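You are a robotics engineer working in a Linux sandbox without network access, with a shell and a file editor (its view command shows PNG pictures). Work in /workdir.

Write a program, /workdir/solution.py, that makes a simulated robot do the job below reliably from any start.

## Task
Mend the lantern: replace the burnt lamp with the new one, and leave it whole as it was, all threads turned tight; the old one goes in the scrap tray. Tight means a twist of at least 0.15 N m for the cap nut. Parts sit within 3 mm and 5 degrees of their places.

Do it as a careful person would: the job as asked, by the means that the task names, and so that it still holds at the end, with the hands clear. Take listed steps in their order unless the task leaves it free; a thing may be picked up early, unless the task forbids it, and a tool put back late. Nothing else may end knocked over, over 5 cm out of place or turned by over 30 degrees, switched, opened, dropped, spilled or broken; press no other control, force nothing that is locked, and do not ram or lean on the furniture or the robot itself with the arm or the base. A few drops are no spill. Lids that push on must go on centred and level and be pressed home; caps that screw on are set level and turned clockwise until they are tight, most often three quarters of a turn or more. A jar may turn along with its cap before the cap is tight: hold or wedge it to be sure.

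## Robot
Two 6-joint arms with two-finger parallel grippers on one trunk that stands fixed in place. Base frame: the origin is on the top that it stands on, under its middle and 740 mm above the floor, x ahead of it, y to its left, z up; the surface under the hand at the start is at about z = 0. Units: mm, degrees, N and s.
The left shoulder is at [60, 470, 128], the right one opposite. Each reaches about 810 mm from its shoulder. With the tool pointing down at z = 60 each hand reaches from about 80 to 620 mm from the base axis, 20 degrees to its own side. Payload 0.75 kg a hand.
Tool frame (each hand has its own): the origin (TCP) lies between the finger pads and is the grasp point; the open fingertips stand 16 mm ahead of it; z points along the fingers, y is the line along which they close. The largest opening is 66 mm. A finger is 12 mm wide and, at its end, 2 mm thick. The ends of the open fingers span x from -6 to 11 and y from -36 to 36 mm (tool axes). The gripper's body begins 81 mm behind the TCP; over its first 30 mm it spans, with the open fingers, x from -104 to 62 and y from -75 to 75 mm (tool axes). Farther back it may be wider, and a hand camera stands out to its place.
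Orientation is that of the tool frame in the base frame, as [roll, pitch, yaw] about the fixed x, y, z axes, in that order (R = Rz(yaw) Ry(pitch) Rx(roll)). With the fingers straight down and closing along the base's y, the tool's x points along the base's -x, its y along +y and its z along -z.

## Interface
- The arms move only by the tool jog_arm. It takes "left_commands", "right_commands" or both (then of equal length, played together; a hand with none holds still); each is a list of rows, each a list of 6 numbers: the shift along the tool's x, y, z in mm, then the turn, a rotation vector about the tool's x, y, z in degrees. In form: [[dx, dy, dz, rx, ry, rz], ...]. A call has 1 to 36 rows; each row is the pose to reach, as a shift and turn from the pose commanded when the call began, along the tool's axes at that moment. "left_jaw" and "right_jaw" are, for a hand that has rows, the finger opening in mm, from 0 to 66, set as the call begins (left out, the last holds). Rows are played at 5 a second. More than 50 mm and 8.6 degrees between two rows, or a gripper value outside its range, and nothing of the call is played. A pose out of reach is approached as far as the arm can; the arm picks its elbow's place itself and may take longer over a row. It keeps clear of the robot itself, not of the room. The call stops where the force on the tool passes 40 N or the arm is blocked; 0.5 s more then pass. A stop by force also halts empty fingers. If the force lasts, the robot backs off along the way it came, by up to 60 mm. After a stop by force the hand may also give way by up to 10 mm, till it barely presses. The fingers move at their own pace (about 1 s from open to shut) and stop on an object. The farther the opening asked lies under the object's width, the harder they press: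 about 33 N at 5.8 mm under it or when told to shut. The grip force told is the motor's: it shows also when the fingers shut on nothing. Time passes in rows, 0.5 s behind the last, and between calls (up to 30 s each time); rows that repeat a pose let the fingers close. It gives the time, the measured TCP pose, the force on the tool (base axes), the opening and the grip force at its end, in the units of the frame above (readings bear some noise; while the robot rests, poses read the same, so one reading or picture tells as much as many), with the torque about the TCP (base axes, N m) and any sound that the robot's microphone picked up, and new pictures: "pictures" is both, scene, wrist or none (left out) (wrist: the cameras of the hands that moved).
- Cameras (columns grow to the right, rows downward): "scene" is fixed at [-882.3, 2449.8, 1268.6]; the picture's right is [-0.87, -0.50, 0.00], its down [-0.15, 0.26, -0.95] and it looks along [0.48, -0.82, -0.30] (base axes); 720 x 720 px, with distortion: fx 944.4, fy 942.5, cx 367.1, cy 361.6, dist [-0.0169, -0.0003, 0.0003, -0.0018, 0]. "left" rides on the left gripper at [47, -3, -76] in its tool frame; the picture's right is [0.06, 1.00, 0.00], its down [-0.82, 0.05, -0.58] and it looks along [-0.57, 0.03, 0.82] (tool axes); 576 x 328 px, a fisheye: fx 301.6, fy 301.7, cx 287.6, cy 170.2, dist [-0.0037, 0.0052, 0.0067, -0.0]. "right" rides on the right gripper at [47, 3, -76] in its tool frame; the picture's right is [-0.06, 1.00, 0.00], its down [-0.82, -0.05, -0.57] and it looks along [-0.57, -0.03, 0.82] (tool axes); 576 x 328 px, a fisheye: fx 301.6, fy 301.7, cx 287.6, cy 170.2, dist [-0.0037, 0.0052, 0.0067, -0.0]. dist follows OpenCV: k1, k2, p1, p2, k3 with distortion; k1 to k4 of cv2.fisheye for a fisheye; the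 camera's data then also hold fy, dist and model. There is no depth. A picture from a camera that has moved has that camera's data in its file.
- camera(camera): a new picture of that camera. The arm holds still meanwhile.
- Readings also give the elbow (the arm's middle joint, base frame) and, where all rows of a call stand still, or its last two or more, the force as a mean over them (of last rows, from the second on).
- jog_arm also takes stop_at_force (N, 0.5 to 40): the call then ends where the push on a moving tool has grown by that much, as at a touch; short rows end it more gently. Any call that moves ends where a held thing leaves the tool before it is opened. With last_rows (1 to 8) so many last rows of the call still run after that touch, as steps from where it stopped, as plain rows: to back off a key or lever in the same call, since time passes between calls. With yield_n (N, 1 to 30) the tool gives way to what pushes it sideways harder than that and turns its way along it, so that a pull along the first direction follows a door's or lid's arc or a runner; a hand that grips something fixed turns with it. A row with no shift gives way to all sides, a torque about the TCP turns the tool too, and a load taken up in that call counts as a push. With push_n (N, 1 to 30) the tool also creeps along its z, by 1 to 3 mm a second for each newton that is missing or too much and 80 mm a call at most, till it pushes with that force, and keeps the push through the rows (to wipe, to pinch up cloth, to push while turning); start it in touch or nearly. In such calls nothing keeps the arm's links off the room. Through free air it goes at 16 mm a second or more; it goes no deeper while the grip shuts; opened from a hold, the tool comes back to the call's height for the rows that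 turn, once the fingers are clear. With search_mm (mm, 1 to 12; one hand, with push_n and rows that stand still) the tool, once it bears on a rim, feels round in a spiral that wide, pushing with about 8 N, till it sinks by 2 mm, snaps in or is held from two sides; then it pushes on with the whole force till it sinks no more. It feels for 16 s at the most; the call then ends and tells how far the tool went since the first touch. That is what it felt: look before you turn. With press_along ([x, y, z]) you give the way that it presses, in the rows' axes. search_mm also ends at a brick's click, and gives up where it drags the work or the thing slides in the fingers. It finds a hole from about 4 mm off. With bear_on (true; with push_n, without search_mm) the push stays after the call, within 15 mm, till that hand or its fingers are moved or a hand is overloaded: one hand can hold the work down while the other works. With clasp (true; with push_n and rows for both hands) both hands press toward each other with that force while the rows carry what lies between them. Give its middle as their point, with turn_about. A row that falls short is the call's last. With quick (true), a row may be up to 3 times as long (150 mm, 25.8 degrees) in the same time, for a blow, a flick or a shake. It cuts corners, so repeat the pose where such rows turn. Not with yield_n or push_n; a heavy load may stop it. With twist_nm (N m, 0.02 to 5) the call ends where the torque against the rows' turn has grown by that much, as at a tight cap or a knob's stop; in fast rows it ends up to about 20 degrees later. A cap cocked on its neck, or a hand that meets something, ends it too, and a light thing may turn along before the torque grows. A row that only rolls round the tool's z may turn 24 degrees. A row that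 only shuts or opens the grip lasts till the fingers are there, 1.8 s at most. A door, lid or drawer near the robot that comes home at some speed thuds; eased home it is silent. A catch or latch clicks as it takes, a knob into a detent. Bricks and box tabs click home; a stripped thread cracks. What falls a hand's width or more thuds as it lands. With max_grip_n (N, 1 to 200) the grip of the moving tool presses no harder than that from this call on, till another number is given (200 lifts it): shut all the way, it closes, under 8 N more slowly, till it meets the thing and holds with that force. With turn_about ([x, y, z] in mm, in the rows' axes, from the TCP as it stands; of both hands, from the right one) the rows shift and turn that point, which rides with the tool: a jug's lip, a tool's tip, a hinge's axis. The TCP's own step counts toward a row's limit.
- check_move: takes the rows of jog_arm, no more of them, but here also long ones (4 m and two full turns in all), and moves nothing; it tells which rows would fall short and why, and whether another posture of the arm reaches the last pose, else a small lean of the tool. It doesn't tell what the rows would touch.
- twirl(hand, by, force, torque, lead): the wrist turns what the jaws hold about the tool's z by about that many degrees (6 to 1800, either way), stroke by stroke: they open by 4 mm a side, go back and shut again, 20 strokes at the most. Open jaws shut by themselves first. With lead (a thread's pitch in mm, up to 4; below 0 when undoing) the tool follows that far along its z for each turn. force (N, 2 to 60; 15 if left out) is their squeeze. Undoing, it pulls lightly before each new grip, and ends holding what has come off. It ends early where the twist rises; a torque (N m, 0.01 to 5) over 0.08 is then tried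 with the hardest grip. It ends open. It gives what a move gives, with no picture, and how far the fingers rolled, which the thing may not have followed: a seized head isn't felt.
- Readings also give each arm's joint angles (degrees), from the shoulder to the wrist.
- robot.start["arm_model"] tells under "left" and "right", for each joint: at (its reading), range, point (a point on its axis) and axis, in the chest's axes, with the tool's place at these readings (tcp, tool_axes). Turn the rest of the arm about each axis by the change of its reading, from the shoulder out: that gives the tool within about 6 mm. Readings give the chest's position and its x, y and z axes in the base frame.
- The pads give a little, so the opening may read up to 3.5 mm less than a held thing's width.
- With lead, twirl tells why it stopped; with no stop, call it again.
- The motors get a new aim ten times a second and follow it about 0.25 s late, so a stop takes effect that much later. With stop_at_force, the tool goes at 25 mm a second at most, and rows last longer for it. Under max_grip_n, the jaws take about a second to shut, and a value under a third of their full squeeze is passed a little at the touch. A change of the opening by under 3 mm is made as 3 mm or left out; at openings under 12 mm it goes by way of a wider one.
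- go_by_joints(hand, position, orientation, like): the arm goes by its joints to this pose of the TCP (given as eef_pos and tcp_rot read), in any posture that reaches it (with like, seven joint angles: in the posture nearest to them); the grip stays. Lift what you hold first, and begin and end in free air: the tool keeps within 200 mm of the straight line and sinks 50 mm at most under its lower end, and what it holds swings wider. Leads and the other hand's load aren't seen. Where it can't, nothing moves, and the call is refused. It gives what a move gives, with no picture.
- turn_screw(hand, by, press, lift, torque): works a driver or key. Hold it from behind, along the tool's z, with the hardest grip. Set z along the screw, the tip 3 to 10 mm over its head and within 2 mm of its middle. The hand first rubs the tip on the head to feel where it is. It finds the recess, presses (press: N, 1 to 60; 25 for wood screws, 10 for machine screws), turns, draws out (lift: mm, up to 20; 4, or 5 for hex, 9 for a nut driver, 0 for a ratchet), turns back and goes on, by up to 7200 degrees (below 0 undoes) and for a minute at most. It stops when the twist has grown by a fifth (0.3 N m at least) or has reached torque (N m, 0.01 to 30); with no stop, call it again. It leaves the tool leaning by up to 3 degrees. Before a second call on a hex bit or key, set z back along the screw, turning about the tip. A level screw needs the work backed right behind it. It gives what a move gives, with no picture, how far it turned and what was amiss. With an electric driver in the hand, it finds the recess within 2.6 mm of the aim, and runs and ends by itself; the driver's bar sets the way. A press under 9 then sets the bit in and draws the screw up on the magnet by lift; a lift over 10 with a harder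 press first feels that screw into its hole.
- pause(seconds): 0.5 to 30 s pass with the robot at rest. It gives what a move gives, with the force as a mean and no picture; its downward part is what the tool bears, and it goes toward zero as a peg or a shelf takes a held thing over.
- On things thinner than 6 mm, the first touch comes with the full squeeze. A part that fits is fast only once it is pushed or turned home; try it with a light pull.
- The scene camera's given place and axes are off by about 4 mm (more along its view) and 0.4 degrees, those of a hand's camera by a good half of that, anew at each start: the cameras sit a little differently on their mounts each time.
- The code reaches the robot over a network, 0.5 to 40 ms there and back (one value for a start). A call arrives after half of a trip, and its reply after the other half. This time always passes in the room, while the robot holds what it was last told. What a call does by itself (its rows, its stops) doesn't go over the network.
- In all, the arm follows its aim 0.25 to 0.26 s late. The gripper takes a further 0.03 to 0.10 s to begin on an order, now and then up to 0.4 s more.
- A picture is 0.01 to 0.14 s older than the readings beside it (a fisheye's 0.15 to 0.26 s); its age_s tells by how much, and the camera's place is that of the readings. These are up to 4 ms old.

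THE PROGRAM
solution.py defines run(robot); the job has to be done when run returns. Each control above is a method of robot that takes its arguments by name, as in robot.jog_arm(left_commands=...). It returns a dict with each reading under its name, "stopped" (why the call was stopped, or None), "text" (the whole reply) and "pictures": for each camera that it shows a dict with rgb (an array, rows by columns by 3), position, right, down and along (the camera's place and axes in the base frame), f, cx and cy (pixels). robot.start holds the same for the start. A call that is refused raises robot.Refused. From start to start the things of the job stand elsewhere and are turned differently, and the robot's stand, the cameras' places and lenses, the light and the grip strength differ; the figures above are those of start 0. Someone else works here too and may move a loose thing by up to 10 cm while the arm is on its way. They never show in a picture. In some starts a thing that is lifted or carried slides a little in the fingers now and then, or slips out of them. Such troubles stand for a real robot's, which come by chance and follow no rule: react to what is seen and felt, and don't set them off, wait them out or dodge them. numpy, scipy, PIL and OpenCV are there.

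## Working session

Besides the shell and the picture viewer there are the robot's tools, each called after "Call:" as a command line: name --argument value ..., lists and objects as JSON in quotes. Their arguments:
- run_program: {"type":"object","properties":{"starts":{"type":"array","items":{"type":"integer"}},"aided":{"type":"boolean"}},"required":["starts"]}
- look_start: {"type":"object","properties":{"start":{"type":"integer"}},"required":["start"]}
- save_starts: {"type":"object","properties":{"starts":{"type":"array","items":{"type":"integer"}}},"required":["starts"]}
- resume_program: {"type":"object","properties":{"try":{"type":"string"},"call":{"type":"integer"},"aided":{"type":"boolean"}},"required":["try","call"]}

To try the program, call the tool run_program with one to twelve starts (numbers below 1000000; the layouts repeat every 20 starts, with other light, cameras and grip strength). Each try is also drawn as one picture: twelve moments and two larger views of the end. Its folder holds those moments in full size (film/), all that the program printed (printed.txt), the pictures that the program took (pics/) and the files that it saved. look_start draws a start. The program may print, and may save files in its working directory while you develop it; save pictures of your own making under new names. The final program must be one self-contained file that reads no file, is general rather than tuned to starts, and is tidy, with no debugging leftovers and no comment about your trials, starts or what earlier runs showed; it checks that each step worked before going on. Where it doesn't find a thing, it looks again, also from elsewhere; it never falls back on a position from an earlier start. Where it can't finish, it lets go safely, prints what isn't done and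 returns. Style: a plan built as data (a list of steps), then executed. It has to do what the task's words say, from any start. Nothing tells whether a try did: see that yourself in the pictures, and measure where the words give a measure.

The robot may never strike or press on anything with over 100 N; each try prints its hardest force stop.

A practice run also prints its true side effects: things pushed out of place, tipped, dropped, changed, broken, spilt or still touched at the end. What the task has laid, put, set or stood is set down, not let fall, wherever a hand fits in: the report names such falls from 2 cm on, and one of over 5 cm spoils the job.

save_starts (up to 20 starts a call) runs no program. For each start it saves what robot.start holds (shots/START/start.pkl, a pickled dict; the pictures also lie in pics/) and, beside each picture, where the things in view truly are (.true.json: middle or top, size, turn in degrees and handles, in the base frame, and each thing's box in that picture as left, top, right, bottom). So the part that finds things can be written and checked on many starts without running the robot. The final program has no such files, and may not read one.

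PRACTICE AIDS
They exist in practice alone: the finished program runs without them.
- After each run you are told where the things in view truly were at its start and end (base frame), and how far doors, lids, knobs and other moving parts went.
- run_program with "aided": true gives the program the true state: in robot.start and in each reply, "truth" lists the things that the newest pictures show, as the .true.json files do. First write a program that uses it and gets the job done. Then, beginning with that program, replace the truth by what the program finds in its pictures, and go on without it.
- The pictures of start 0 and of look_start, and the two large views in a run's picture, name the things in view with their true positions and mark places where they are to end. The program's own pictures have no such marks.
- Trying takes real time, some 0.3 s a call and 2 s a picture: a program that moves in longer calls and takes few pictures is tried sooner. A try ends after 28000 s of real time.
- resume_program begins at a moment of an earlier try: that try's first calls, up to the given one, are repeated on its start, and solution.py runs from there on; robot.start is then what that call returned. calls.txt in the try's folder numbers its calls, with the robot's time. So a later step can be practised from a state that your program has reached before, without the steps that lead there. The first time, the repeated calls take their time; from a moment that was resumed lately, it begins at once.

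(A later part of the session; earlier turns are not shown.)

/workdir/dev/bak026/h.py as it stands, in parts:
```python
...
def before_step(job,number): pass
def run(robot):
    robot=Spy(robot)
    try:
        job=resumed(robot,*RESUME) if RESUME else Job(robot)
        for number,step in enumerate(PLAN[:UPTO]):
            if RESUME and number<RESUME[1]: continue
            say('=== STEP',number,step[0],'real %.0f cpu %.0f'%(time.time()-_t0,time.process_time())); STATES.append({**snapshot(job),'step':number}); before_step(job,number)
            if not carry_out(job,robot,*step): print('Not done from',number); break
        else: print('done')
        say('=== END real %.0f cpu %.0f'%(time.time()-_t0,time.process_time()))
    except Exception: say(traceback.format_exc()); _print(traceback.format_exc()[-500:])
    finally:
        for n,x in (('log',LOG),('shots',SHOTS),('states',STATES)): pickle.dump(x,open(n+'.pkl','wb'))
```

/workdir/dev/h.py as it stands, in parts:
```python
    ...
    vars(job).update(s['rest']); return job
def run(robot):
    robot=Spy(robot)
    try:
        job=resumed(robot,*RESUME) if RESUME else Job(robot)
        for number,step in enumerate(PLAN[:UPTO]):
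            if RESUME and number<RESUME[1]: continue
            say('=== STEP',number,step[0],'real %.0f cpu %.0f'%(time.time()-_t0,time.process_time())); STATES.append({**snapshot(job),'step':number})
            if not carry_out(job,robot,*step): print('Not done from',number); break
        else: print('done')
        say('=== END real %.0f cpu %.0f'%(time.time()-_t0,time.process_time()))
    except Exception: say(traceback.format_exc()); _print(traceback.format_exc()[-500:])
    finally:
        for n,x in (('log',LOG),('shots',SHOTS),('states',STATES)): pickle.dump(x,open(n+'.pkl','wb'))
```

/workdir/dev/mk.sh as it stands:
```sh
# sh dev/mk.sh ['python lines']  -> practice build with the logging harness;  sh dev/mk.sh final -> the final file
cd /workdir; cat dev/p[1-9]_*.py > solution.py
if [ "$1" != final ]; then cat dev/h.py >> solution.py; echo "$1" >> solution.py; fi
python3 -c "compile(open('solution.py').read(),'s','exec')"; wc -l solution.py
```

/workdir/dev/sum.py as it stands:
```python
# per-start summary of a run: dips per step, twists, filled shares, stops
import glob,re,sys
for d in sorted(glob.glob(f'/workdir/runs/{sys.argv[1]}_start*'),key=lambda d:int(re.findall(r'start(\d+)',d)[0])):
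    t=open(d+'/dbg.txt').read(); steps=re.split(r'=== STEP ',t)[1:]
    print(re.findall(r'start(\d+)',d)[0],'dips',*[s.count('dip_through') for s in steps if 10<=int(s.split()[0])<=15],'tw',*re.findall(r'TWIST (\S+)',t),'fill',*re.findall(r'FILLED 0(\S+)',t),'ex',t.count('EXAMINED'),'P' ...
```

```bash
cd /workdir && ls -d runs/027* && grep -c DROP runs/027*/dbg.txt; python3 dev/sum.py 027 | cut -c1-220 | head -30
python3 - <<'E'
s=open('/workdir/dev/h.py').read()
a=s.index('JOB=[None]; DROPS=0'); b=s.index('def run(robot):')
s=s[:a]+s[b:]
s=s.replace('; before_step(job,number)','')
open('/workdir/dev/h.py','w').write(s)
E
grep -c DROP dev/h.py; sh dev/mk.sh
```

```text
runs/027_start0
0
1863 solution.pygrep: runs/027*/dbg.txt: No such file or directory
Traceback (most recent call last):
  File "/workdir/dev/sum.py", line 4, in <module>
    t=open(d+'/dbg.txt').read(); steps=re.split(r'=== STEP ',t)[1:]
      ~~~~^^^^^^^^^^^^^^
FileNotFoundError: [Errno 2] No such file or directory: '/workdir/runs/027_start0/dbg.txt'
```

```bash
cd /workdir && cat dev/p2_view.py dev/p4_eye.py dev/p6_search.py; cat dev/sum.py
```

```text
# ---------------------------------------------------------------- pictures

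ANY, GREY, WOOD, GREEN, BRASS, RED, BROWN, WHITE, AMBER, STEEL, DARK = range(-1, 10)
FINGER_HULL = np.array([(-1.5, 0, 16.4), (8.3, 0, 16.4), (8.3, 2.2, 16.4), (-29, 7, -60), (-29, 30, -60),
                        (17, 21, -28), (17, 55, -45), (10, 55, -75), (10, 7, -75)])
FINGER_LINES = np.array([[(-1.5, -0.07, 16.35), (-14.4, 3.45, -20)], [(-1.5, -0.07, 16.35), (8.26, -0.07, 16.35)],
                         [(8.26, 2.2, 16.35), (15.7, 17.4, -20)]])


def ramp(value, zero, one):
    return np.clip((value - zero) / (one - zero), 0, 1)


def sample(image, pixels):
    pixels = pixels.astype(np.float32)
    return cv2.remap(image, pixels[..., 0], pixels[..., 1], cv2.INTER_LINEAR)


class View:
    """A picture of a hand's camera, with the pose that it is believed to be taken from."""

    def __init__(self, picture, place):
        self.place = place
        self.focal = np.array([picture["f"], picture["fy"]])
        self.middle = np.array([picture["cx"], picture["cy"]])
        self.lens = np.r_[np.asarray(picture["dist"], float)[::-1], 1.0]
        self.rgb = picture["rgb"].astype(np.float32)
        self.free = np.zeros(self.rgb.shape[:2], np.float32)
        self.free[3:-3, 3:-3] = 1
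        self.tones = self.balance_colours()
        self.paints = self.sort_colours(*self.tones)

    def balance_colours(self):
        """Each pixel's redness and blueness, against those of the grey things, and its brightness."""
        smooth = cv2.GaussianBlur(self.rgb, (0, 0), 0.8)
        logs, bright = np.log(smooth + 6), smooth.mean(2)
        red, blue = logs[..., 0] - logs[..., 1], logs[..., 2] - logs[..., 1]
        plain = (np.hypot(red, blue) < 0.2) & (bright > 80) & (bright < 240)
        if plain.sum() > 2000:
            red, blue = red - np.median(red[plain]), blue - np.median(blue[plain])
        return np.array([red, blue, bright])

    @staticmethod
    def sort_colours(red, blue, bright):
        """How well each pixel suits each paint; the last layer suits anything."""
        neutral = ramp(np.hypot(red, blue), 0.24, 0.12)
        layers = {
            GREY: neutral * ramp(bright, 45, 75),
            WOOD: ramp(red, 0.03, 0.1) * ramp(blue, -0.12, -0.22) * ramp(red, 0.7, 0.5),
            GREEN: np.maximum(ramp(red, -0.06, -0.15) * ramp(blue, -0.62, -0.42), ramp(bright, 40, 25)),
            BRASS: ramp(blue + np.abs(red), -0.12, -0.26),
            RED: ramp(red + 0.5 * blue, 0.3, 0.55),
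            BROWN: ramp(red, 0.1, 0.2) * ramp(blue, -0.08, -0.18) * ramp(bright, 200, 160),
            AMBER: ramp(blue - 0.5 * red, -0.03, -0.07) * ramp(np.hypot(red, blue), 0.5, 0.35),
            WHITE: ramp(np.hypot(red, blue + 0.05), 0.4, 0.2) * ramp(bright, 70, 110),
            STEEL: ramp(np.hypot(red, blue), 0.45, 0.25),
            DARK: ramp(np.hypot(red, blue), 0.4, 0.25) * ramp(bright, 100, 70),
        }
        return np.stack([layers[paint] for paint in sorted(layers)] + [np.ones_like(bright)])

    def lens_pixels(self, points):
        radius = np.maximum(length(points[..., :2]), 1e-9)
        angle = np.arctan2(radius, points[..., 2])
        bent = angle * np.polyval(self.lens, np.minimum(angle, 1.3) ** 2)
        return points[..., :2] * (bent / radius)[..., None] * self.focal + self.middle

    def pixels(self, points):
        return self.lens_pixels(carry(inverse(self.place), points))

    def rays(self, pixels):
        flat = (np.asarray(pixels, float) - self.middle) / self.focal
        angle = bent = length(flat)
        for _ in range(5):
            angle = bent / np.polyval(self.lens, angle ** 2)
        local = np.concatenate([unit(flat) * np.sin(angle)[..., None], np.cos(angle)[..., None]], -1)
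        return local @ self.place[:3, :3].T

    def on_level(self, pixels, height):
        """Where the rays of these pixels meet a level plane."""
        rays, eye = self.rays(pixels), self.place[:3, 3]
        return eye + rays * (height - eye[2]) / np.minimum(rays[..., 2:], -1e-3)

    def shows(self, pixels):
        return sample(self.free, np.atleast_2d(pixels)[None])[0] > 0.99

    def lit(self, pixels):
        return ramp(sample(self.rgb, pixels[None])[0].mean(1), 20, 40)

    def hide_fingers(self, mount, opening, margin):
        """Leave out the pixels that the fingers cover."""
        hidden = np.zeros(self.free.shape, np.uint8)
        shares = np.linspace(0, 1, 9)[:, None, None]
        for side in (-1, 1):
            corners = carry(inverse(mount), (FINGER_HULL + (0, opening / 2, 0)) * (1, side, 1))
            for facet in corners[ConvexHull(corners).simplices]:
                rim = (facet * (1 - shares) + np.roll(facet, -1, 0) * shares).transpose(1, 0, 2)
                cv2.fillPoly(hidden, [self.lens_pixels(rim.reshape(-1, 3)).astype(np.int32)], 1)
        self.free *= 1 - cv2.dilate(hidden, np.ones((2 * margin + 1,) * 2, np.uint8))

    def outline(self, body, bodies):
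        """The body's edge points that are in sight, with the paint on either side of each."""
        eye = self.place[:3, 3]
        points, tangents = body.edges(eye)
        pixels = self.pixels(carry(body.place, points))
        along = (self.pixels(carry(body.place, points + 0.01 * tangents)) - pixels) * 100
        keep = self.shows(pixels) & (length(along) > 0.3)
        points, pixels, along, light = points[keep], pixels[keep], along[keep], self.lit(pixels)[keep]
        normals = unit(along)[:, ::-1] * (1, -1)
        beside = pixels + np.array([-0.05, 0.05, -2.2, 2.2])[:, None, None] * normals
        run, paint, face, _ = (v.reshape(4, -1) for v in cast(bodies, eye, self.rays(beside).reshape(-1, 3)))
        distance = length(carry(body.place, points) - eye)
        own = (np.abs(run[:2] - distance).min(0) < 3.0) & (face[0] != face[1])
        alone = np.where(paint[0] != paint[1], (paint[:2] == paint[2:]).all(0), (face[:2] == face[2:]).all(0))
        keep = own & alone
        density = np.minimum(length(along) / 4, 1) * light
        return points[keep], normals[keep], paint[:2, keep], density[keep]

    def match(self, points, normals, paints, reach):
        """For each point, the pixel on its normal where the picture has a suitable edge."""
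        pixels = self.pixels(points)
        steps = np.arange(-reach - 3.0, reach + 3.1, 0.5)
        line = pixels[:, None] + steps[:, None] * normals[:, None]
        aside = normals[:, None, ::-1] * (1, -1)
        colours = sum(sample(self.rgb, line + k * aside) for k in (-1.5, -0.5, 0.5, 1.5)) / 4
        slope = length(colours[:, 8:-4] + colours[:, 7:-5] - colours[:, 5:-7] - colours[:, 4:-8]) / 3
        columns = np.clip(np.rint(line[..., 0]).astype(int), 0, self.free.shape[1] - 1)
        rows = np.clip(np.rint(line[..., 1]).astype(int), 0, self.free.shape[0] - 1)
        before, after = (self.paints[side[:, None], rows, columns] * self.free[rows, columns] for side in paints)
        suits = np.maximum(before[:, 1:-11], before[:, 3:-9]) * np.maximum(after[:, 11:-1], after[:, 9:-3])
        steps = steps[6:-6]
        peaks = np.zeros(slope.shape, bool)
        peaks[:, 1:-1] = (slope[:, 1:-1] >= slope[:, :-2]) & (slope[:, 1:-1] > slope[:, 2:])
        quality = peaks * suits * ramp(slope, 3, 12)
        best = (quality * np.sqrt(slope) * np.exp(-0.5 * (steps / reach) ** 2)).argmax(1)
        best, index = np.clip(best, 1, len(steps) - 2), np.arange(len(pixels))
        left, peak, right = (slope[index, best + k] for k in (-1, 0, 1))
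        shift = steps[best] + 0.25 * np.clip((right - left) / np.maximum(2 * peak - left - right, 1e-6), -1, 1)
        return pixels + shift[:, None] * normals, quality[index, best]

    def misfit(self, body, points, normals, found):
        """Pixel errors, and their slopes against a step of the camera and one of the body."""
        relative = inverse(self.place) @ body.place
        seen = carry(relative, points)
        pixels = self.lens_pixels(seen)
        slope = ((self.lens_pixels(seen + 0.01 * np.eye(3)[:, None]) - pixels) * normals).sum(2).T * 100
        own = slope @ relative[:3, :3]
        return (((found - pixels) * normals).sum(1), -np.c_[slope, np.radians(np.cross(seen, slope))],
                np.c_[own, np.radians(np.cross(points, own))])



# ---------------------------------------------------------------- fitting shapes to a picture


def fit(view, scene, used, beliefs, reaches):
    """Shift the camera and the doubtful bodies till the used bodies' edges lie on the picture's.

    beliefs maps the view (first) and each doubtful body to its expected pose and covariance.
    Returns the share of each body's outline that is found, and the picture's weight and pull on the camera.
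    """
    movers = list(beliefs)
    size = 6 * len(movers)
    prior = np.zeros((size, size))
    for k, mover in enumerate(movers):
        prior[6 * k:6 * k + 6, 6 * k:6 * k + 6] = np.linalg.inv(beliefs[mover][1])
    scores = {}
    for reach in reaches:
        outlines = {body: view.outline(body, scene) for body in used}
        outlines = {body: outline for body, outline in outlines.items() if len(outline[0])}
        scale, scores = max(0.5, reach / 5), dict.fromkeys(used, 0.0)
        for turn in range(6):
            if turn % 3 == 0:
                matches = {body: view.match(carry(body.place, points), normals, paints, reach)
                           for body, (points, normals, paints, _) in outlines.items()}
            weight, pull = np.zeros((size, size)), np.zeros(size)
            for body, (points, normals, paints, density) in outlines.items():
                found, quality = matches[body]
                errors, by_camera, by_body = view.misfit(body, points, normals, found)
                slopes = np.hstack([by_camera if m is view else by_body * (m is body) for m in movers])
                clear = paints[0] != paints[1]
                trust = density * quality * np.where(clear, 1, 0.5 * (reach <= 6)) / (4 * scale ** 2 + 4 * errors ** 2)
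                weight += slopes.T @ (slopes * trust[:, None])
                pull += slopes.T @ (trust * errors)
                confirmed = density * np.minimum(1.5 * quality, 1) * (np.abs(errors) < 1.3)
                scores[body] = confirmed[clear].sum() / max(density[clear].sum(), 12)
            back = prior @ np.concatenate([step_between(m.place, beliefs[m][0]) for m in movers])
            change = np.linalg.solve(weight + prior, pull + back)
            for k, mover in enumerate(movers):
                mover.place = stepped(mover.place, change[6 * k:6 * k + 6])
    pull, back = pull - weight @ change, back - prior @ change
    shared = weight[:6, 6:] @ np.linalg.inv((weight + prior)[6:, 6:])
    return scores, weight[:6, :6] - shared @ weight[6:, :6], pull[:6] - shared @ (pull + back)[6:]


def sight_fingers(arm, picture):
    """Learn where the camera sits on the hand from the outline of the empty fingers."""
    view, given = View(picture, arm.mount), arm.given_mount
    shares = np.linspace(0.15, 0.85, 11)[:, None]
    lines = np.vstack([(FINGER_LINES + (0, arm.opening / 2, 0)) * (1, side, 1) for side in (-1, 1)])
    points = np.vstack([a + shares * (b - a) for a, b in lines])
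    ahead = points + 0.1 * np.repeat(unit(lines[:, 1] - lines[:, 0]), len(shares), 0)
    inside = np.sign(points) * (0, arm.opening / 2 + 8, 0) + (0, 0, -12)
    hand, prior = Body("hand", [], np.eye(4)), np.diag(ERROR_SPREAD[MOUNT] ** -2.0)
    for reach in (22, 16, 10, 5, 3, 3):
        pixels = view.pixels(points)
        normals = unit(view.pixels(ahead) - pixels)[:, ::-1] * (1, -1)
        normals *= np.sign(((pixels - view.pixels(inside)) * normals).sum(1))[:, None]
        found, quality = view.match(points, normals, np.tile([[DARK], [ANY]], len(points)), reach)
        outer, inner = sample(view.rgb, np.array([found + 3 * normals, found - 3 * normals])).mean(2)
        for _ in range(3):
            errors, slopes, _ = view.misfit(hand, points, normals, found)
            trust = quality * ramp(outer - inner, 20, 50) / (max(0.5, reach / 6) ** 2 + errors ** 2)
            weight = slopes.T @ (slopes * trust[:, None])
            pull = slopes.T @ (trust * errors) + prior @ step_between(view.place, given)
            view.place = stepped(view.place, np.linalg.solve(weight + prior, pull))
    if (trust > 2).sum() > 24:
        arm.mount_sightings.append((view.place, weight / 2))
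        arm.refit()


# ---------------------------------------------------------------- searching a picture


def patches(mask, smallest):
    """The pixels of each patch of the mask, largest first."""
    count, labels, stats, _ = cv2.connectedComponentsWithStats(mask.astype(np.uint8))
    order = sorted(range(1, count), key=lambda label: -stats[label, cv2.CC_STAT_AREA])
    return [np.argwhere(labels == label)[:, ::-1] for label in order if stats[label, cv2.CC_STAT_AREA] >= smallest]


def lantern_guesses(view):
    """Places of the whole lantern that suit the picture: two brass patches, a rod's spacing apart, on green."""
    brass = cv2.morphologyEx((view.paints[BRASS] * view.free > 0.8).astype(np.uint8), cv2.MORPH_CLOSE, np.ones((3, 3)))
    nuts = []
    for patch in patches(cv2.morphologyEx(brass, cv2.MORPH_OPEN, np.ones((4, 4))), 60):
        middle, radius = cv2.minEnclosingCircle(view.on_level(patch, 130)[:, :2].astype(np.float32))
        if 7 < radius < 24:
            nuts.append(np.array(middle))
    guesses = []
    for left in nuts:
        for right in nuts:
            x, y = left - right
            if y > abs(x) and abs(np.hypot(x, y) - 96) < 15:
                place = upright(*(left + right) / 2, yaw=np.degrees(np.arctan2(-x, y)))
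                hood = view.pixels(carry(place, [(across, 0, 120) for across in range(-50, 51, 10)]))
                guesses.append((sample(view.paints[GREEN], hood[None]).mean(), place))
    return [place for green, place in sorted(guesses, key=lambda guess: -guess[0]) if green > 0.5]


def tray_guesses(view):
    """Places of the tray that suit the picture: a red square of its size."""
    guesses = []
    for patch in patches(view.paints[RED] * view.free > 0.5, 400):
        middle, sides, yaw = cv2.minAreaRect(view.on_level(patch, MAT + 26)[:, :2].astype(np.float32))
        if 92 < min(sides) and max(sides) < 150:
            guesses.append(upright(*middle, MAT, wrapped(yaw, 90)))
    return guesses


def unexplained(view, scene):
    """The pixels whose colour is not the usual one of what should be there."""
    rows, columns = np.mgrid[1:view.free.shape[0]:3, 1:view.free.shape[1]:3]
    paints = cast(scene, view.place[:3, 3], view.rays(np.c_[columns.ravel(), rows.ravel()]))[1].reshape(rows.shape)
    mask = np.zeros(view.free.shape, bool)
    for paint, leeway in ((GREY, 0.04), (WOOD, 0.13), (GREEN, 0.2), (RED, 0.3)):
        area = cv2.resize((paints == paint).astype(np.float32), view.free.shape[::-1]) * view.free > 0.99
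        if area.sum() > 300:
            red, blue, bright = view.tones[:, area]
            mask[area] = ((np.hypot(red - np.median(red), blue - np.median(blue)) > leeway)
                          | (bright > 1.1 * np.percentile(bright, 85)))
    return mask


def silhouette(pixels):
    """The convex hull of the pixels, its area and its middle."""
    hull = cv2.convexHull(pixels.astype(np.float32))
    moments = cv2.moments(hull)
    return hull, moments["m00"], np.array([moments["m10"], moments["m01"]]) / max(moments["m00"], 1e-6)


def part_guesses(view, scene, part):
    """For each patch of the part's paint that nothing known explains: poses in which the part would cover it."""
    mask = unexplained(view, scene) & ((view.paints[part.shapes[0].paint] > 0.3) | (view.tones[2] > 225))
    mask = cv2.medianBlur(mask.astype(np.uint8), 3)
    mask = cv2.morphologyEx(cv2.morphologyEx(mask, cv2.MORPH_CLOSE, np.ones((7, 7))), cv2.MORPH_OPEN, np.ones((7, 7)))
    eye, groups = view.place[:3, 3], []
    for patch in patches(mask, 80)[:10]:
        hull, area, middle = silhouette(patch)
        ray, guesses = view.rays([middle]), []
        behind = eye[2] + ray[0, 2] * min(cast(scene, eye, ray)[0][0], 2000)
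        for level in {0.0, MAT, round(max(behind, 0), 1)}:
            for rest in part.rests():
                height = level + carry(rest, part.height / 2 * UP)[2]
                spot = aim = view.on_level(middle, height)[:2]
                for _ in range(2):
                    place = upright(*spot, level) @ rest
                    outline, size, centre = silhouette(view.pixels(carry(place, part.points)))
                    spot = spot + aim - view.on_level(centre, height)[:2]
                common = cv2.intersectConvexConvex(hull, outline)[0]
                overlap = common / (area + size - common)
                if overlap > 0.3 and is_borne(spot, level, scene):
                    guesses.append((overlap + 0.15 * (tilt_of(place) < 5), place))
        if guesses:
            groups.append(sorted(guesses, key=lambda guess: -guess[0])[:6])
    return [[place for _, place in group] for group in sorted(groups, key=lambda group: -group[0][0])]


def is_borne(spot, level, scene):
    return spot[0] < MAT_SPAN[0][1] and abs(cast(scene, np.r_[spot, level + 10], -UP[None])[0][0] - 10) < 5


def turn_to_holes(view, part):
    """Turn a ring or the hood about its axis till its holes lie on dark spots."""
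    turns = [upright(yaw=yaw) for yaw in np.arange(-90, 90, 1.5)]
    circle = np.array([upright(yaw=yaw)[:3, 0] for yaw in range(0, 360, 45)])
    holes = np.vstack([carry(turn, [(*rod, part.shapes[-1].profile[0, 1]) for rod in RODS]) for turn in turns])
    inner, outer = (view.pixels(carry(part.place, holes[:, None] + radius * circle)) for radius in (1.8, 5.6))
    contrast = np.log((sample(view.tones[2], outer).min(1) + 6) / (sample(view.tones[2], inner).mean(1) + 6))
    contrast = (contrast.clip(0) * sample(view.free, outer).min(1)).reshape(-1, 2).sum(1)
    if contrast.max() > 0.8:
        part.place = part.place @ turns[contrast.argmax()]


def filled_share(view, tray):
    """The share of the tray's opening that shows another colour than its own."""
    pixels = view.pixels(carry(tray.place, [(x, y, TRAY_RIM) for x in range(-45, 46, 3) for y in range(-45, 46, 3)]))
    shown = view.shows(pixels)
    return (shown & (sample(view.paints[RED], pixels[None])[0] < 0.5)).sum() / max(shown.sum(), 1)
# per-start summary of a run: dips per step, twists, filled shares, stops
import glob,re,sys
for d in sorted(glob.glob(f'/workdir/runs/{sys.argv[1]}_start*'),key=lambda d:int(re.findall(r'start(\d+)',d)[0])):
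    t=open(d+'/dbg.txt').read(); steps=re.split(r'=== STEP ',t)[1:]
    print(re.findall(r'start(\d+)',d)[0],'dips',*[s.count('dip_through') for s in steps if 10<=int(s.split()[0])<=15],'tw',*re.findall(r'TWIST (\S+)',t),'fill',*re.findall(r'FILLED 0(\S+)',t),'ex',t.count('EXAMINED'),'P',t.count('PRINT')-1,'heard',*re.findall(r'heard: (\w+)',t))
```

Call:
run_program --starts '[15,21,22,23,24,25,26,27,28,29,30,31]' --aided false

```text
start 15: the program ran to its end; ended at 1230 s after 838 calls; force stops 0; side effects: none; picture: runs/028_start15/film.png
truly, at the start (base frame, mm): louvre ring middle [290.0, 110.0, 65.0], turned -90.0 degrees; louvre ring middle [290.0, 110.0, 93.0], turned -90.0 degrees; lantern hood middle [290.0, 110.0, 126.0], turned -90.0 degrees; new lamp middle [235.0, -15.0, 51.0], turned -90.0 degrees; cap nut middle [290.0, 158.0, 126.0], turned -90.0 degrees; cap nut middle [290.0, 62.0, 126.0], turned -90.0 degrees; scrap tray top [265.0, -150.0, 18.0], turned -90.0 degrees; lantern base middle [290.0, 110.0, 70.0], turned -90.0 degrees; scrap tray middle [265.0, -150.0, 28.0], turned -90.0 degrees; lantern repair board middle [350.0, 110.0, 13.0], turned -90.0 degrees; lantern leaflet middle [620.0, 110.0, 133.0], turned -90.0 degrees
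truly, at the end (base frame, mm): louvre ring middle [289.0, 111.0, 65.0], turned -90.0 degrees; louvre ring middle [289.0, 111.0, 93.0], turned -90.0 degrees; lantern hood middle [290.0, 111.0, 126.0], turned -90.0 degrees; cap nut middle [289.0, 159.0, 126.0], turned 175.0 degrees; cap nut middle [289.0, 63.0, 126.0], turned -141.0 degrees; burnt lamp middle [268.0, -162.0, 30.0], turned -150.0 degrees; scrap tray top [265.0, -150.0, 18.0], turned -90.0 degrees; lantern base middle [289.0, 111.0, 70.0], turned -90.0 degrees; scrap tray middle [265.0, -150.0, 28.0], turned -90.0 degrees; lantern repair board middle [350.0, 110.0, 13.0], turned -90.0 degrees; lantern leaflet middle [620.0, 110.0, 133.0], turned -90.0 degrees
put the upper ring back: the left arm stopped: stopped in row 11 (left hand): the held thing left the tool; the commanded pose is now the measured one
done

start 21: the program ran to its end; ended at 1219 s after 850 calls; force stops 0; side effects: none; picture: runs/028_start21/film.png
truly, at the start (base frame, mm): louvre ring middle [290.0, 110.0, 65.0], turned -90.0 degrees; louvre ring middle [290.0, 110.0, 93.0], turned -90.0 degrees; lantern hood middle [290.0, 110.0, 126.0], turned -90.0 degrees; new lamp middle [235.0, -15.0, 51.0], turned -90.0 degrees; cap nut middle [290.0, 158.0, 126.0], turned -90.0 degrees; cap nut middle [290.0, 62.0, 126.0], turned -90.0 degrees; scrap tray top [221.0, -114.0, 18.0], turned 80.0 degrees; scrap tray middle [221.0, -114.0, 28.0], turned 80.0 degrees; lantern base middle [290.0, 110.0, 70.0], turned -90.0 degrees; lantern repair board middle [350.0, 110.0, 13.0], turned -90.0 degrees; lantern leaflet middle [620.0, 110.0, 133.0], turned -90.0 degrees
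truly, at the end (base frame, mm): louvre ring middle [289.0, 110.0, 65.0], turned -90.0 degrees; louvre ring middle [289.0, 110.0, 93.0], turned -90.0 degrees; lantern hood middle [289.0, 111.0, 126.0], turned -89.0 degrees; cap nut middle [289.0, 159.0, 126.0], turned 172.0 degrees; cap nut middle [289.0, 63.0, 126.0], turned -140.0 degrees; burnt lamp middle [217.0, -116.0, 30.0], turned -166.0 degrees; scrap tray top [221.0, -114.0, 18.0], turned 80.0 degrees; lantern base middle [289.0, 111.0, 70.0], turned -90.0 degrees; lantern repair board middle [350.0, 110.0, 13.0], turned -90.0 degrees; scrap tray middle [221.0, -114.0, 28.0], turned 80.0 degrees
screw the left nut tight: the left arm stopped: stopped in row 7 (left hand): the held thing left the tool; the commanded pose is now the measured one
done

start 22: the program ran to its end; ended at 1134 s after 800 calls; force stops 0; side effects: none; picture: runs/028_start22/film.png
truly, at the start (base frame, mm): louvre ring middle [290.0, 110.0, 65.0], turned -90.0 degrees; louvre ring middle [290.0, 110.0, 93.0], turned -90.0 degrees; lantern hood middle [290.0, 110.0, 126.0], turned -90.0 degrees; new lamp middle [235.0, -15.0, 51.0], turned -90.0 degrees; cap nut middle [290.0, 158.0, 126.0], turned -90.0 degrees; cap nut middle [290.0, 62.0, 126.0], turned -90.0 degrees; scrap tray top [265.0, -150.0, 18.0], turned -90.0 degrees; lantern base middle [290.0, 110.0, 70.0], turned -90.0 degrees; scrap tray middle [265.0, -150.0, 28.0], turned -90.0 degrees; lantern repair board middle [350.0, 110.0, 13.0], turned -90.0 degrees; lantern leaflet middle [622.0, 86.0, 133.0], turned -90.0 degrees
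truly, at the end (base frame, mm): louvre ring middle [289.0, 111.0, 65.0], turned -90.0 degrees; louvre ring middle [289.0, 110.0, 93.0], turned -90.0 degrees; lantern hood middle [289.0, 111.0, 126.0], turned -90.0 degrees; cap nut middle [289.0, 159.0, 126.0], turned -151.0 degrees; cap nut middle [289.0, 63.0, 126.0], turned -173.0 degrees; burnt lamp middle [269.0, -160.0, 30.0], turned -150.0 degrees; scrap tray top [265.0, -150.0, 18.0], turned -90.0 degrees; lantern base middle [289.0, 111.0, 70.0], turned -90.0 degrees; scrap tray middle [265.0, -150.0, 28.0], turned -90.0 degrees; lantern repair board middle [350.0, 110.0, 13.0], turned -90.0 degrees
done

start 23: the program ran to its end; ended at 1155 s after 802 calls; force stops 0; side effects: none; picture: runs/028_start23/film.png
truly, at the start (base frame, mm): louvre ring middle [290.0, 60.0, 65.0], turned -90.0 degrees; louvre ring middle [290.0, 60.0, 93.0], turned -90.0 degrees; lantern hood middle [290.0, 60.0, 126.0], turned -90.0 degrees; new lamp middle [235.0, -65.0, 51.0], turned -90.0 degrees; cap nut middle [290.0, 108.0, 126.0], turned -90.0 degrees; cap nut middle [290.0, 12.0, 126.0], turned -90.0 degrees; scrap tray top [265.0, -200.0, 18.0], turned -90.0 degrees; lantern base middle [290.0, 60.0, 70.0], turned -90.0 degrees; scrap tray middle [265.0, -200.0, 28.0], turned -90.0 degrees; lantern repair board middle [350.0, 60.0, 13.0], turned -90.0 degrees; lantern leaflet middle [620.0, 60.0, 133.0], turned -90.0 degrees
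truly, at the end (base frame, mm): louvre ring middle [290.0, 61.0, 65.0], turned -90.0 degrees; louvre ring middle [289.0, 61.0, 93.0], turned -90.0 degrees; lantern hood middle [289.0, 61.0, 126.0], turned -91.0 degrees; cap nut middle [289.0, 108.0, 126.0], turned -168.0 degrees; cap nut middle [289.0, 12.0, 126.0], turned -98.0 degrees; burnt lamp middle [266.0, -208.0, 30.0], turned -151.0 degrees; scrap tray top [265.0, -200.0, 18.0], turned -90.0 degrees; lantern base middle [289.0, 60.0, 70.0], turned -90.0 degrees; scrap tray middle [265.0, -200.0, 28.0], turned -90.0 degrees; lantern repair board middle [350.0, 60.0, 13.0], turned -90.0 degrees
done

start 24: the program ran to its end; ended at 1172 s after 802 calls; force stops 0; side effects: none; picture: runs/028_start24/film.png
truly, at the start (base frame, mm): louvre ring middle [290.0, 110.0, 65.0], turned -90.0 degrees; louvre ring middle [290.0, 110.0, 93.0], turned -90.0 degrees; lantern hood middle [290.0, 110.0, 126.0], turned -90.0 degrees; new lamp middle [235.0, -15.0, 51.0], turned -90.0 degrees; cap nut middle [290.0, 158.0, 126.0], turned -90.0 degrees; cap nut middle [290.0, 62.0, 126.0], turned -90.0 degrees; scrap tray top [265.0, -150.0, 18.0], turned -90.0 degrees; scrap tray middle [265.0, -150.0, 28.0], turned -90.0 degrees; lantern base middle [290.0, 110.0, 70.0], turned -90.0 degrees; lantern repair board middle [350.0, 110.0, 13.0], turned -90.0 degrees; lantern leaflet middle [620.0, 110.0, 133.0], turned -90.0 degrees
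truly, at the end (base frame, mm): louvre ring middle [289.0, 111.0, 65.0], turned -89.0 degrees; louvre ring middle [289.0, 110.0, 93.0], turned -90.0 degrees; lantern hood middle [289.0, 111.0, 126.0], turned -90.0 degrees; cap nut middle [289.0, 159.0, 126.0], turned -166.0 degrees; cap nut middle [289.0, 63.0, 126.0], turned -169.0 degrees; burnt lamp middle [272.0, -161.0, 30.0], turned -149.0 degrees; scrap tray top [265.0, -150.0, 18.0], turned -90.0 degrees; lantern base middle [289.0, 111.0, 70.0], turned -90.0 degrees; scrap tray middle [265.0, -150.0, 28.0], turned -90.0 degrees; lantern repair board middle [350.0, 110.0, 13.0], turned -90.0 degrees
done

start 25: the program ran to its end; ended at 1185 s after 811 calls; force stops 0; side effects: none; picture: runs/028_start25/film.png
truly, at the start (base frame, mm): louvre ring middle [290.0, 60.0, 65.0], turned -90.0 degrees; louvre ring middle [290.0, 60.0, 93.0], turned -90.0 degrees; lantern hood middle [290.0, 60.0, 126.0], turned -90.0 degrees; new lamp middle [235.0, -65.0, 51.0], turned -90.0 degrees; cap nut middle [290.0, 108.0, 126.0], turned -90.0 degrees; cap nut middle [290.0, 12.0, 126.0], turned -90.0 degrees; scrap tray top [265.0, -200.0, 18.0], turned -90.0 degrees; lantern base middle [290.0, 60.0, 70.0], turned -90.0 degrees; scrap tray middle [265.0, -200.0, 28.0], turned -90.0 degrees; lantern repair board middle [350.0, 60.0, 13.0], turned -90.0 degrees; lantern leaflet middle [620.0, 60.0, 133.0], turned -90.0 degrees
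truly, at the end (base frame, mm): louvre ring middle [290.0, 61.0, 65.0], turned -90.0 degrees; louvre ring middle [290.0, 60.0, 93.0], turned -90.0 degrees; lantern hood middle [288.0, 60.0, 126.0], turned -90.0 degrees; cap nut middle [289.0, 109.0, 126.0], turned -48.0 degrees; cap nut middle [289.0, 13.0, 126.0], turned -82.0 degrees; burnt lamp middle [268.0, -207.0, 30.0], turned -150.0 degrees; scrap tray top [265.0, -200.0, 18.0], turned -90.0 degrees; lantern base middle [289.0, 61.0, 70.0], turned -90.0 degrees; scrap tray middle [265.0, -200.0, 28.0], turned -90.0 degrees; lantern repair board middle [350.0, 60.0, 13.0], turned -90.0 degrees; lantern leaflet middle [620.0, 60.0, 133.0], turned -90.0 degrees
put the hood back: the left arm stopped: stopped in row 9 (left hand): the held thing left the tool; the commanded pose is now the measured one
done

start 26: the program ran to its end; ended at 1099 s after 744 calls; force stops 0; side effects: none; picture: runs/028_start26/film.png
truly, at the start (base frame, mm): louvre ring middle [290.0, 110.0, 65.0], turned -90.0 degrees; louvre ring middle [290.0, 110.0, 93.0], turned -90.0 degrees; lantern hood middle [290.0, 110.0, 126.0], turned -90.0 degrees; new lamp middle [235.0, -15.0, 51.0], turned -90.0 degrees; cap nut middle [290.0, 158.0, 126.0], turned -90.0 degrees; cap nut middle [290.0, 62.0, 126.0], turned -90.0 degrees; scrap tray top [265.0, -150.0, 18.0], turned -90.0 degrees; lantern base middle [290.0, 110.0, 70.0], turned -90.0 degrees; scrap tray middle [265.0, -150.0, 28.0], turned -90.0 degrees; lantern repair board middle [350.0, 110.0, 13.0], turned -90.0 degrees; lantern leaflet middle [620.0, 110.0, 133.0], turned -90.0 degrees
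truly, at the end (base frame, mm): louvre ring middle [290.0, 110.0, 65.0], turned -90.0 degrees; louvre ring middle [290.0, 110.0, 93.0], turned -90.0 degrees; lantern hood middle [288.0, 111.0, 126.0], turned -90.0 degrees; cap nut middle [290.0, 159.0, 126.0], turned -74.0 degrees; cap nut middle [289.0, 63.0, 126.0], turned -86.0 degrees; burnt lamp middle [270.0, -160.0, 30.0], turned -150.0 degrees; scrap tray top [265.0, -150.0, 18.0], turned -90.0 degrees; lantern base middle [289.0, 111.0, 70.0], turned -90.0 degrees; scrap tray middle [265.0, -150.0, 28.0], turned -90.0 degrees; lantern repair board middle [350.0, 110.0, 13.0], turned -90.0 degrees; lantern leaflet middle [620.0, 110.0, 133.0], turned -90.0 degrees
done

start 27: the program ran to its end; ended at 1208 s after 827 calls; force stops 0; side effects: none; picture: runs/028_start27/film.png
truly, at the start (base frame, mm): louvre ring middle [290.0, 60.0, 65.0], turned -90.0 degrees; louvre ring middle [290.0, 60.0, 93.0], turned -90.0 degrees; lantern hood middle [290.0, 60.0, 126.0], turned -90.0 degrees; new lamp middle [235.0, -65.0, 51.0], turned -90.0 degrees; cap nut middle [290.0, 108.0, 126.0], turned -90.0 degrees; cap nut middle [290.0, 12.0, 126.0], turned -90.0 degrees; scrap tray top [265.0, -200.0, 18.0], turned -90.0 degrees; scrap tray middle [265.0, -200.0, 28.0], turned -90.0 degrees; lantern base middle [290.0, 60.0, 70.0], turned -90.0 degrees; lantern repair board middle [350.0, 60.0, 13.0], turned -90.0 degrees; lantern leaflet middle [620.0, 60.0, 133.0], turned -90.0 degrees
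truly, at the end (base frame, mm): louvre ring middle [290.0, 60.0, 65.0], turned -90.0 degrees; louvre ring middle [290.0, 60.0, 93.0], turned -90.0 degrees; lantern hood middle [289.0, 61.0, 126.0], turned -89.0 degrees; cap nut middle [289.0, 109.0, 126.0], turned -97.0 degrees; cap nut middle [289.0, 13.0, 126.0], turned -141.0 degrees; burnt lamp middle [268.0, -210.0, 30.0], turned -150.0 degrees; scrap tray top [265.0, -200.0, 18.0], turned -90.0 degrees; lantern base middle [289.0, 61.0, 70.0], turned -90.0 degrees; scrap tray middle [265.0, -200.0, 28.0], turned -90.0 degrees; lantern repair board middle [350.0, 60.0, 13.0], turned -90.0 degrees
push the new lamp in: the left arm stopped: stopped in row 7 (left hand): the force on the tool changed by as much as was asked; the commanded pose now lies on the row's line, as far along as the tool got
push the new lamp in: the left arm stopped: stopped in row 5 (left hand): the force on the tool changed by as much as was asked; the commanded pose now lies on the row's line, as far along as the tool got
done

start 28: the program ran to its end; ended at 1121 s after 749 calls; force stops 0; side effects: none; picture: runs/028_start28/film.png
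truly, at the start (base frame, mm): louvre ring middle [290.0, 110.0, 65.0], turned -90.0 degrees; louvre ring middle [290.0, 110.0, 93.0], turned -90.0 degrees; lantern hood middle [290.0, 110.0, 126.0], turned -90.0 degrees; new lamp middle [235.0, -15.0, 51.0], turned -90.0 degrees; cap nut middle [290.0, 158.0, 126.0], turned -90.0 degrees; cap nut middle [290.0, 62.0, 126.0], turned -90.0 degrees; scrap tray top [265.0, -150.0, 18.0], turned -90.0 degrees; scrap tray middle [265.0, -150.0, 28.0], turned -90.0 degrees; lantern base middle [290.0, 110.0, 70.0], turned -90.0 degrees; lantern repair board middle [350.0, 110.0, 13.0], turned -90.0 degrees; lantern leaflet middle [620.0, 110.0, 133.0], turned -90.0 degrees
truly, at the end (base frame, mm): louvre ring middle [289.0, 111.0, 65.0], turned -90.0 degrees; louvre ring middle [290.0, 110.0, 93.0], turned -90.0 degrees; lantern hood middle [289.0, 111.0, 126.0], turned -90.0 degrees; cap nut middle [290.0, 159.0, 126.0], turned -53.0 degrees; cap nut middle [289.0, 63.0, 126.0], turned -65.0 degrees; burnt lamp middle [268.0, -157.0, 30.0], turned -148.0 degrees; scrap tray top [265.0, -150.0, 18.0], turned -90.0 degrees; lantern base middle [290.0, 111.0, 70.0], turned -90.0 degrees; scrap tray middle [265.0, -150.0, 28.0], turned -90.0 degrees; lantern repair board middle [350.0, 110.0, 13.0], turned -90.0 degrees
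done

start 29: the program ran to its end; ended at 1168 s after 804 calls; force stops 0; side effects: none; picture: runs/028_start29/film.png
truly, at the start (base frame, mm): louvre ring middle [290.0, 110.0, 65.0], turned -90.0 degrees; louvre ring middle [290.0, 110.0, 93.0], turned -90.0 degrees; lantern hood middle [290.0, 110.0, 126.0], turned -90.0 degrees; new lamp middle [235.0, -15.0, 51.0], turned -90.0 degrees; cap nut middle [290.0, 158.0, 126.0], turned -90.0 degrees; cap nut middle [290.0, 62.0, 126.0], turned -90.0 degrees; scrap tray top [265.0, -150.0, 18.0], turned -90.0 degrees; scrap tray middle [265.0, -150.0, 28.0], turned -90.0 degrees; lantern base middle [290.0, 110.0, 70.0], turned -90.0 degrees; lantern repair board middle [350.0, 110.0, 13.0], turned -90.0 degrees; lantern leaflet middle [620.0, 110.0, 133.0], turned -90.0 degrees
truly, at the end (base frame, mm): louvre ring middle [290.0, 110.0, 65.0], turned -90.0 degrees; louvre ring middle [289.0, 110.0, 93.0], turned -90.0 degrees; lantern hood middle [289.0, 111.0, 126.0], turned -90.0 degrees; cap nut middle [289.0, 159.0, 126.0], turned 145.0 degrees; cap nut middle [289.0, 63.0, 126.0], turned -154.0 degrees; burnt lamp middle [268.0, -159.0, 30.0], turned -151.0 degrees; scrap tray top [265.0, -150.0, 18.0], turned -90.0 degrees; lantern base middle [289.0, 111.0, 70.0], turned -90.0 degrees; scrap tray middle [265.0, -150.0, 28.0], turned -90.0 degrees; lantern repair board middle [350.0, 110.0, 13.0], turned -90.0 degrees; lantern leaflet middle [620.0, 110.0, 133.0], turned -90.0 degrees
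done

start 30: the program ran to its end; ended at 1154 s after 783 calls; force stops 0; side effects: none; picture: runs/028_start30/film.png
truly, at the start (base frame, mm): louvre ring middle [290.0, 110.0, 65.0], turned -90.0 degrees; louvre ring middle [290.0, 110.0, 93.0], turned -90.0 degrees; lantern hood middle [290.0, 110.0, 126.0], turned -90.0 degrees; new lamp middle [235.0, -15.0, 51.0], turned -90.0 degrees; cap nut middle [290.0, 158.0, 126.0], turned -90.0 degrees; cap nut middle [290.0, 62.0, 126.0], turned -90.0 degrees; scrap tray top [265.0, -150.0, 18.0], turned -90.0 degrees; scrap tray middle [265.0, -150.0, 28.0], turned -90.0 degrees; lantern base middle [290.0, 110.0, 70.0], turned -90.0 degrees; lantern repair board middle [350.0, 110.0, 13.0], turned -90.0 degrees; lantern leaflet middle [620.0, 110.0, 133.0], turned -90.0 degrees
truly, at the end (base frame, mm): louvre ring middle [290.0, 111.0, 65.0], turned -90.0 degrees; louvre ring middle [290.0, 111.0, 93.0], turned -90.0 degrees; lantern hood middle [289.0, 112.0, 126.0], turned -91.0 degrees; cap nut middle [289.0, 159.0, 126.0], turned -62.0 degrees; cap nut middle [289.0, 63.0, 126.0], turned -70.0 degrees; burnt lamp middle [270.0, -158.0, 30.0], turned -149.0 degrees; scrap tray top [265.0, -150.0, 18.0], turned -90.0 degrees; lantern base middle [289.0, 111.0, 70.0], turned -90.0 degrees; scrap tray middle [265.0, -150.0, 28.0], turned -90.0 degrees; lantern repair board middle [350.0, 110.0, 13.0], turned -90.0 degrees
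put the upper ring back: the left arm stopped: stopped in row 12 (left hand): the held thing left the tool; the commanded pose is now the measured one
done

start 31: the program ran to its end; ended at 1144 s after 774 calls; force stops 0; side effects: none; picture: runs/028_start31/film.png
truly, at the start (base frame, mm): louvre ring middle [290.0, 110.0, 65.0], turned -90.0 degrees; louvre ring middle [290.0, 110.0, 93.0], turned -90.0 degrees; lantern hood middle [290.0, 110.0, 126.0], turned -90.0 degrees; new lamp middle [235.0, -15.0, 51.0], turned -90.0 degrees; cap nut middle [290.0, 158.0, 126.0], turned -90.0 degrees; cap nut middle [290.0, 62.0, 126.0], turned -90.0 degrees; scrap tray top [265.0, -150.0, 18.0], turned -90.0 degrees; scrap tray middle [265.0, -150.0, 28.0], turned -90.0 degrees; lantern base middle [290.0, 110.0, 70.0], turned -90.0 degrees; lantern repair board middle [350.0, 110.0, 13.0], turned -90.0 degrees; lantern leaflet middle [620.0, 110.0, 133.0], turned -90.0 degrees
truly, at the end (base frame, mm): louvre ring middle [289.0, 111.0, 65.0], turned -90.0 degrees; louvre ring middle [289.0, 111.0, 93.0], turned -90.0 degrees; lantern hood middle [289.0, 112.0, 126.0], turned -90.0 degrees; cap nut middle [289.0, 159.0, 126.0], turned -69.0 degrees; cap nut middle [289.0, 63.0, 126.0], turned -66.0 degrees; burnt lamp middle [269.0, -161.0, 30.0], turned -150.0 degrees; scrap tray top [265.0, -150.0, 18.0], turned -90.0 degrees; lantern base middle [289.0, 111.0, 70.0], turned -90.0 degrees; scrap tray middle [265.0, -150.0, 28.0], turned -90.0 degrees; lantern repair board middle [350.0, 110.0, 13.0], turned -90.0 degrees
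done
```

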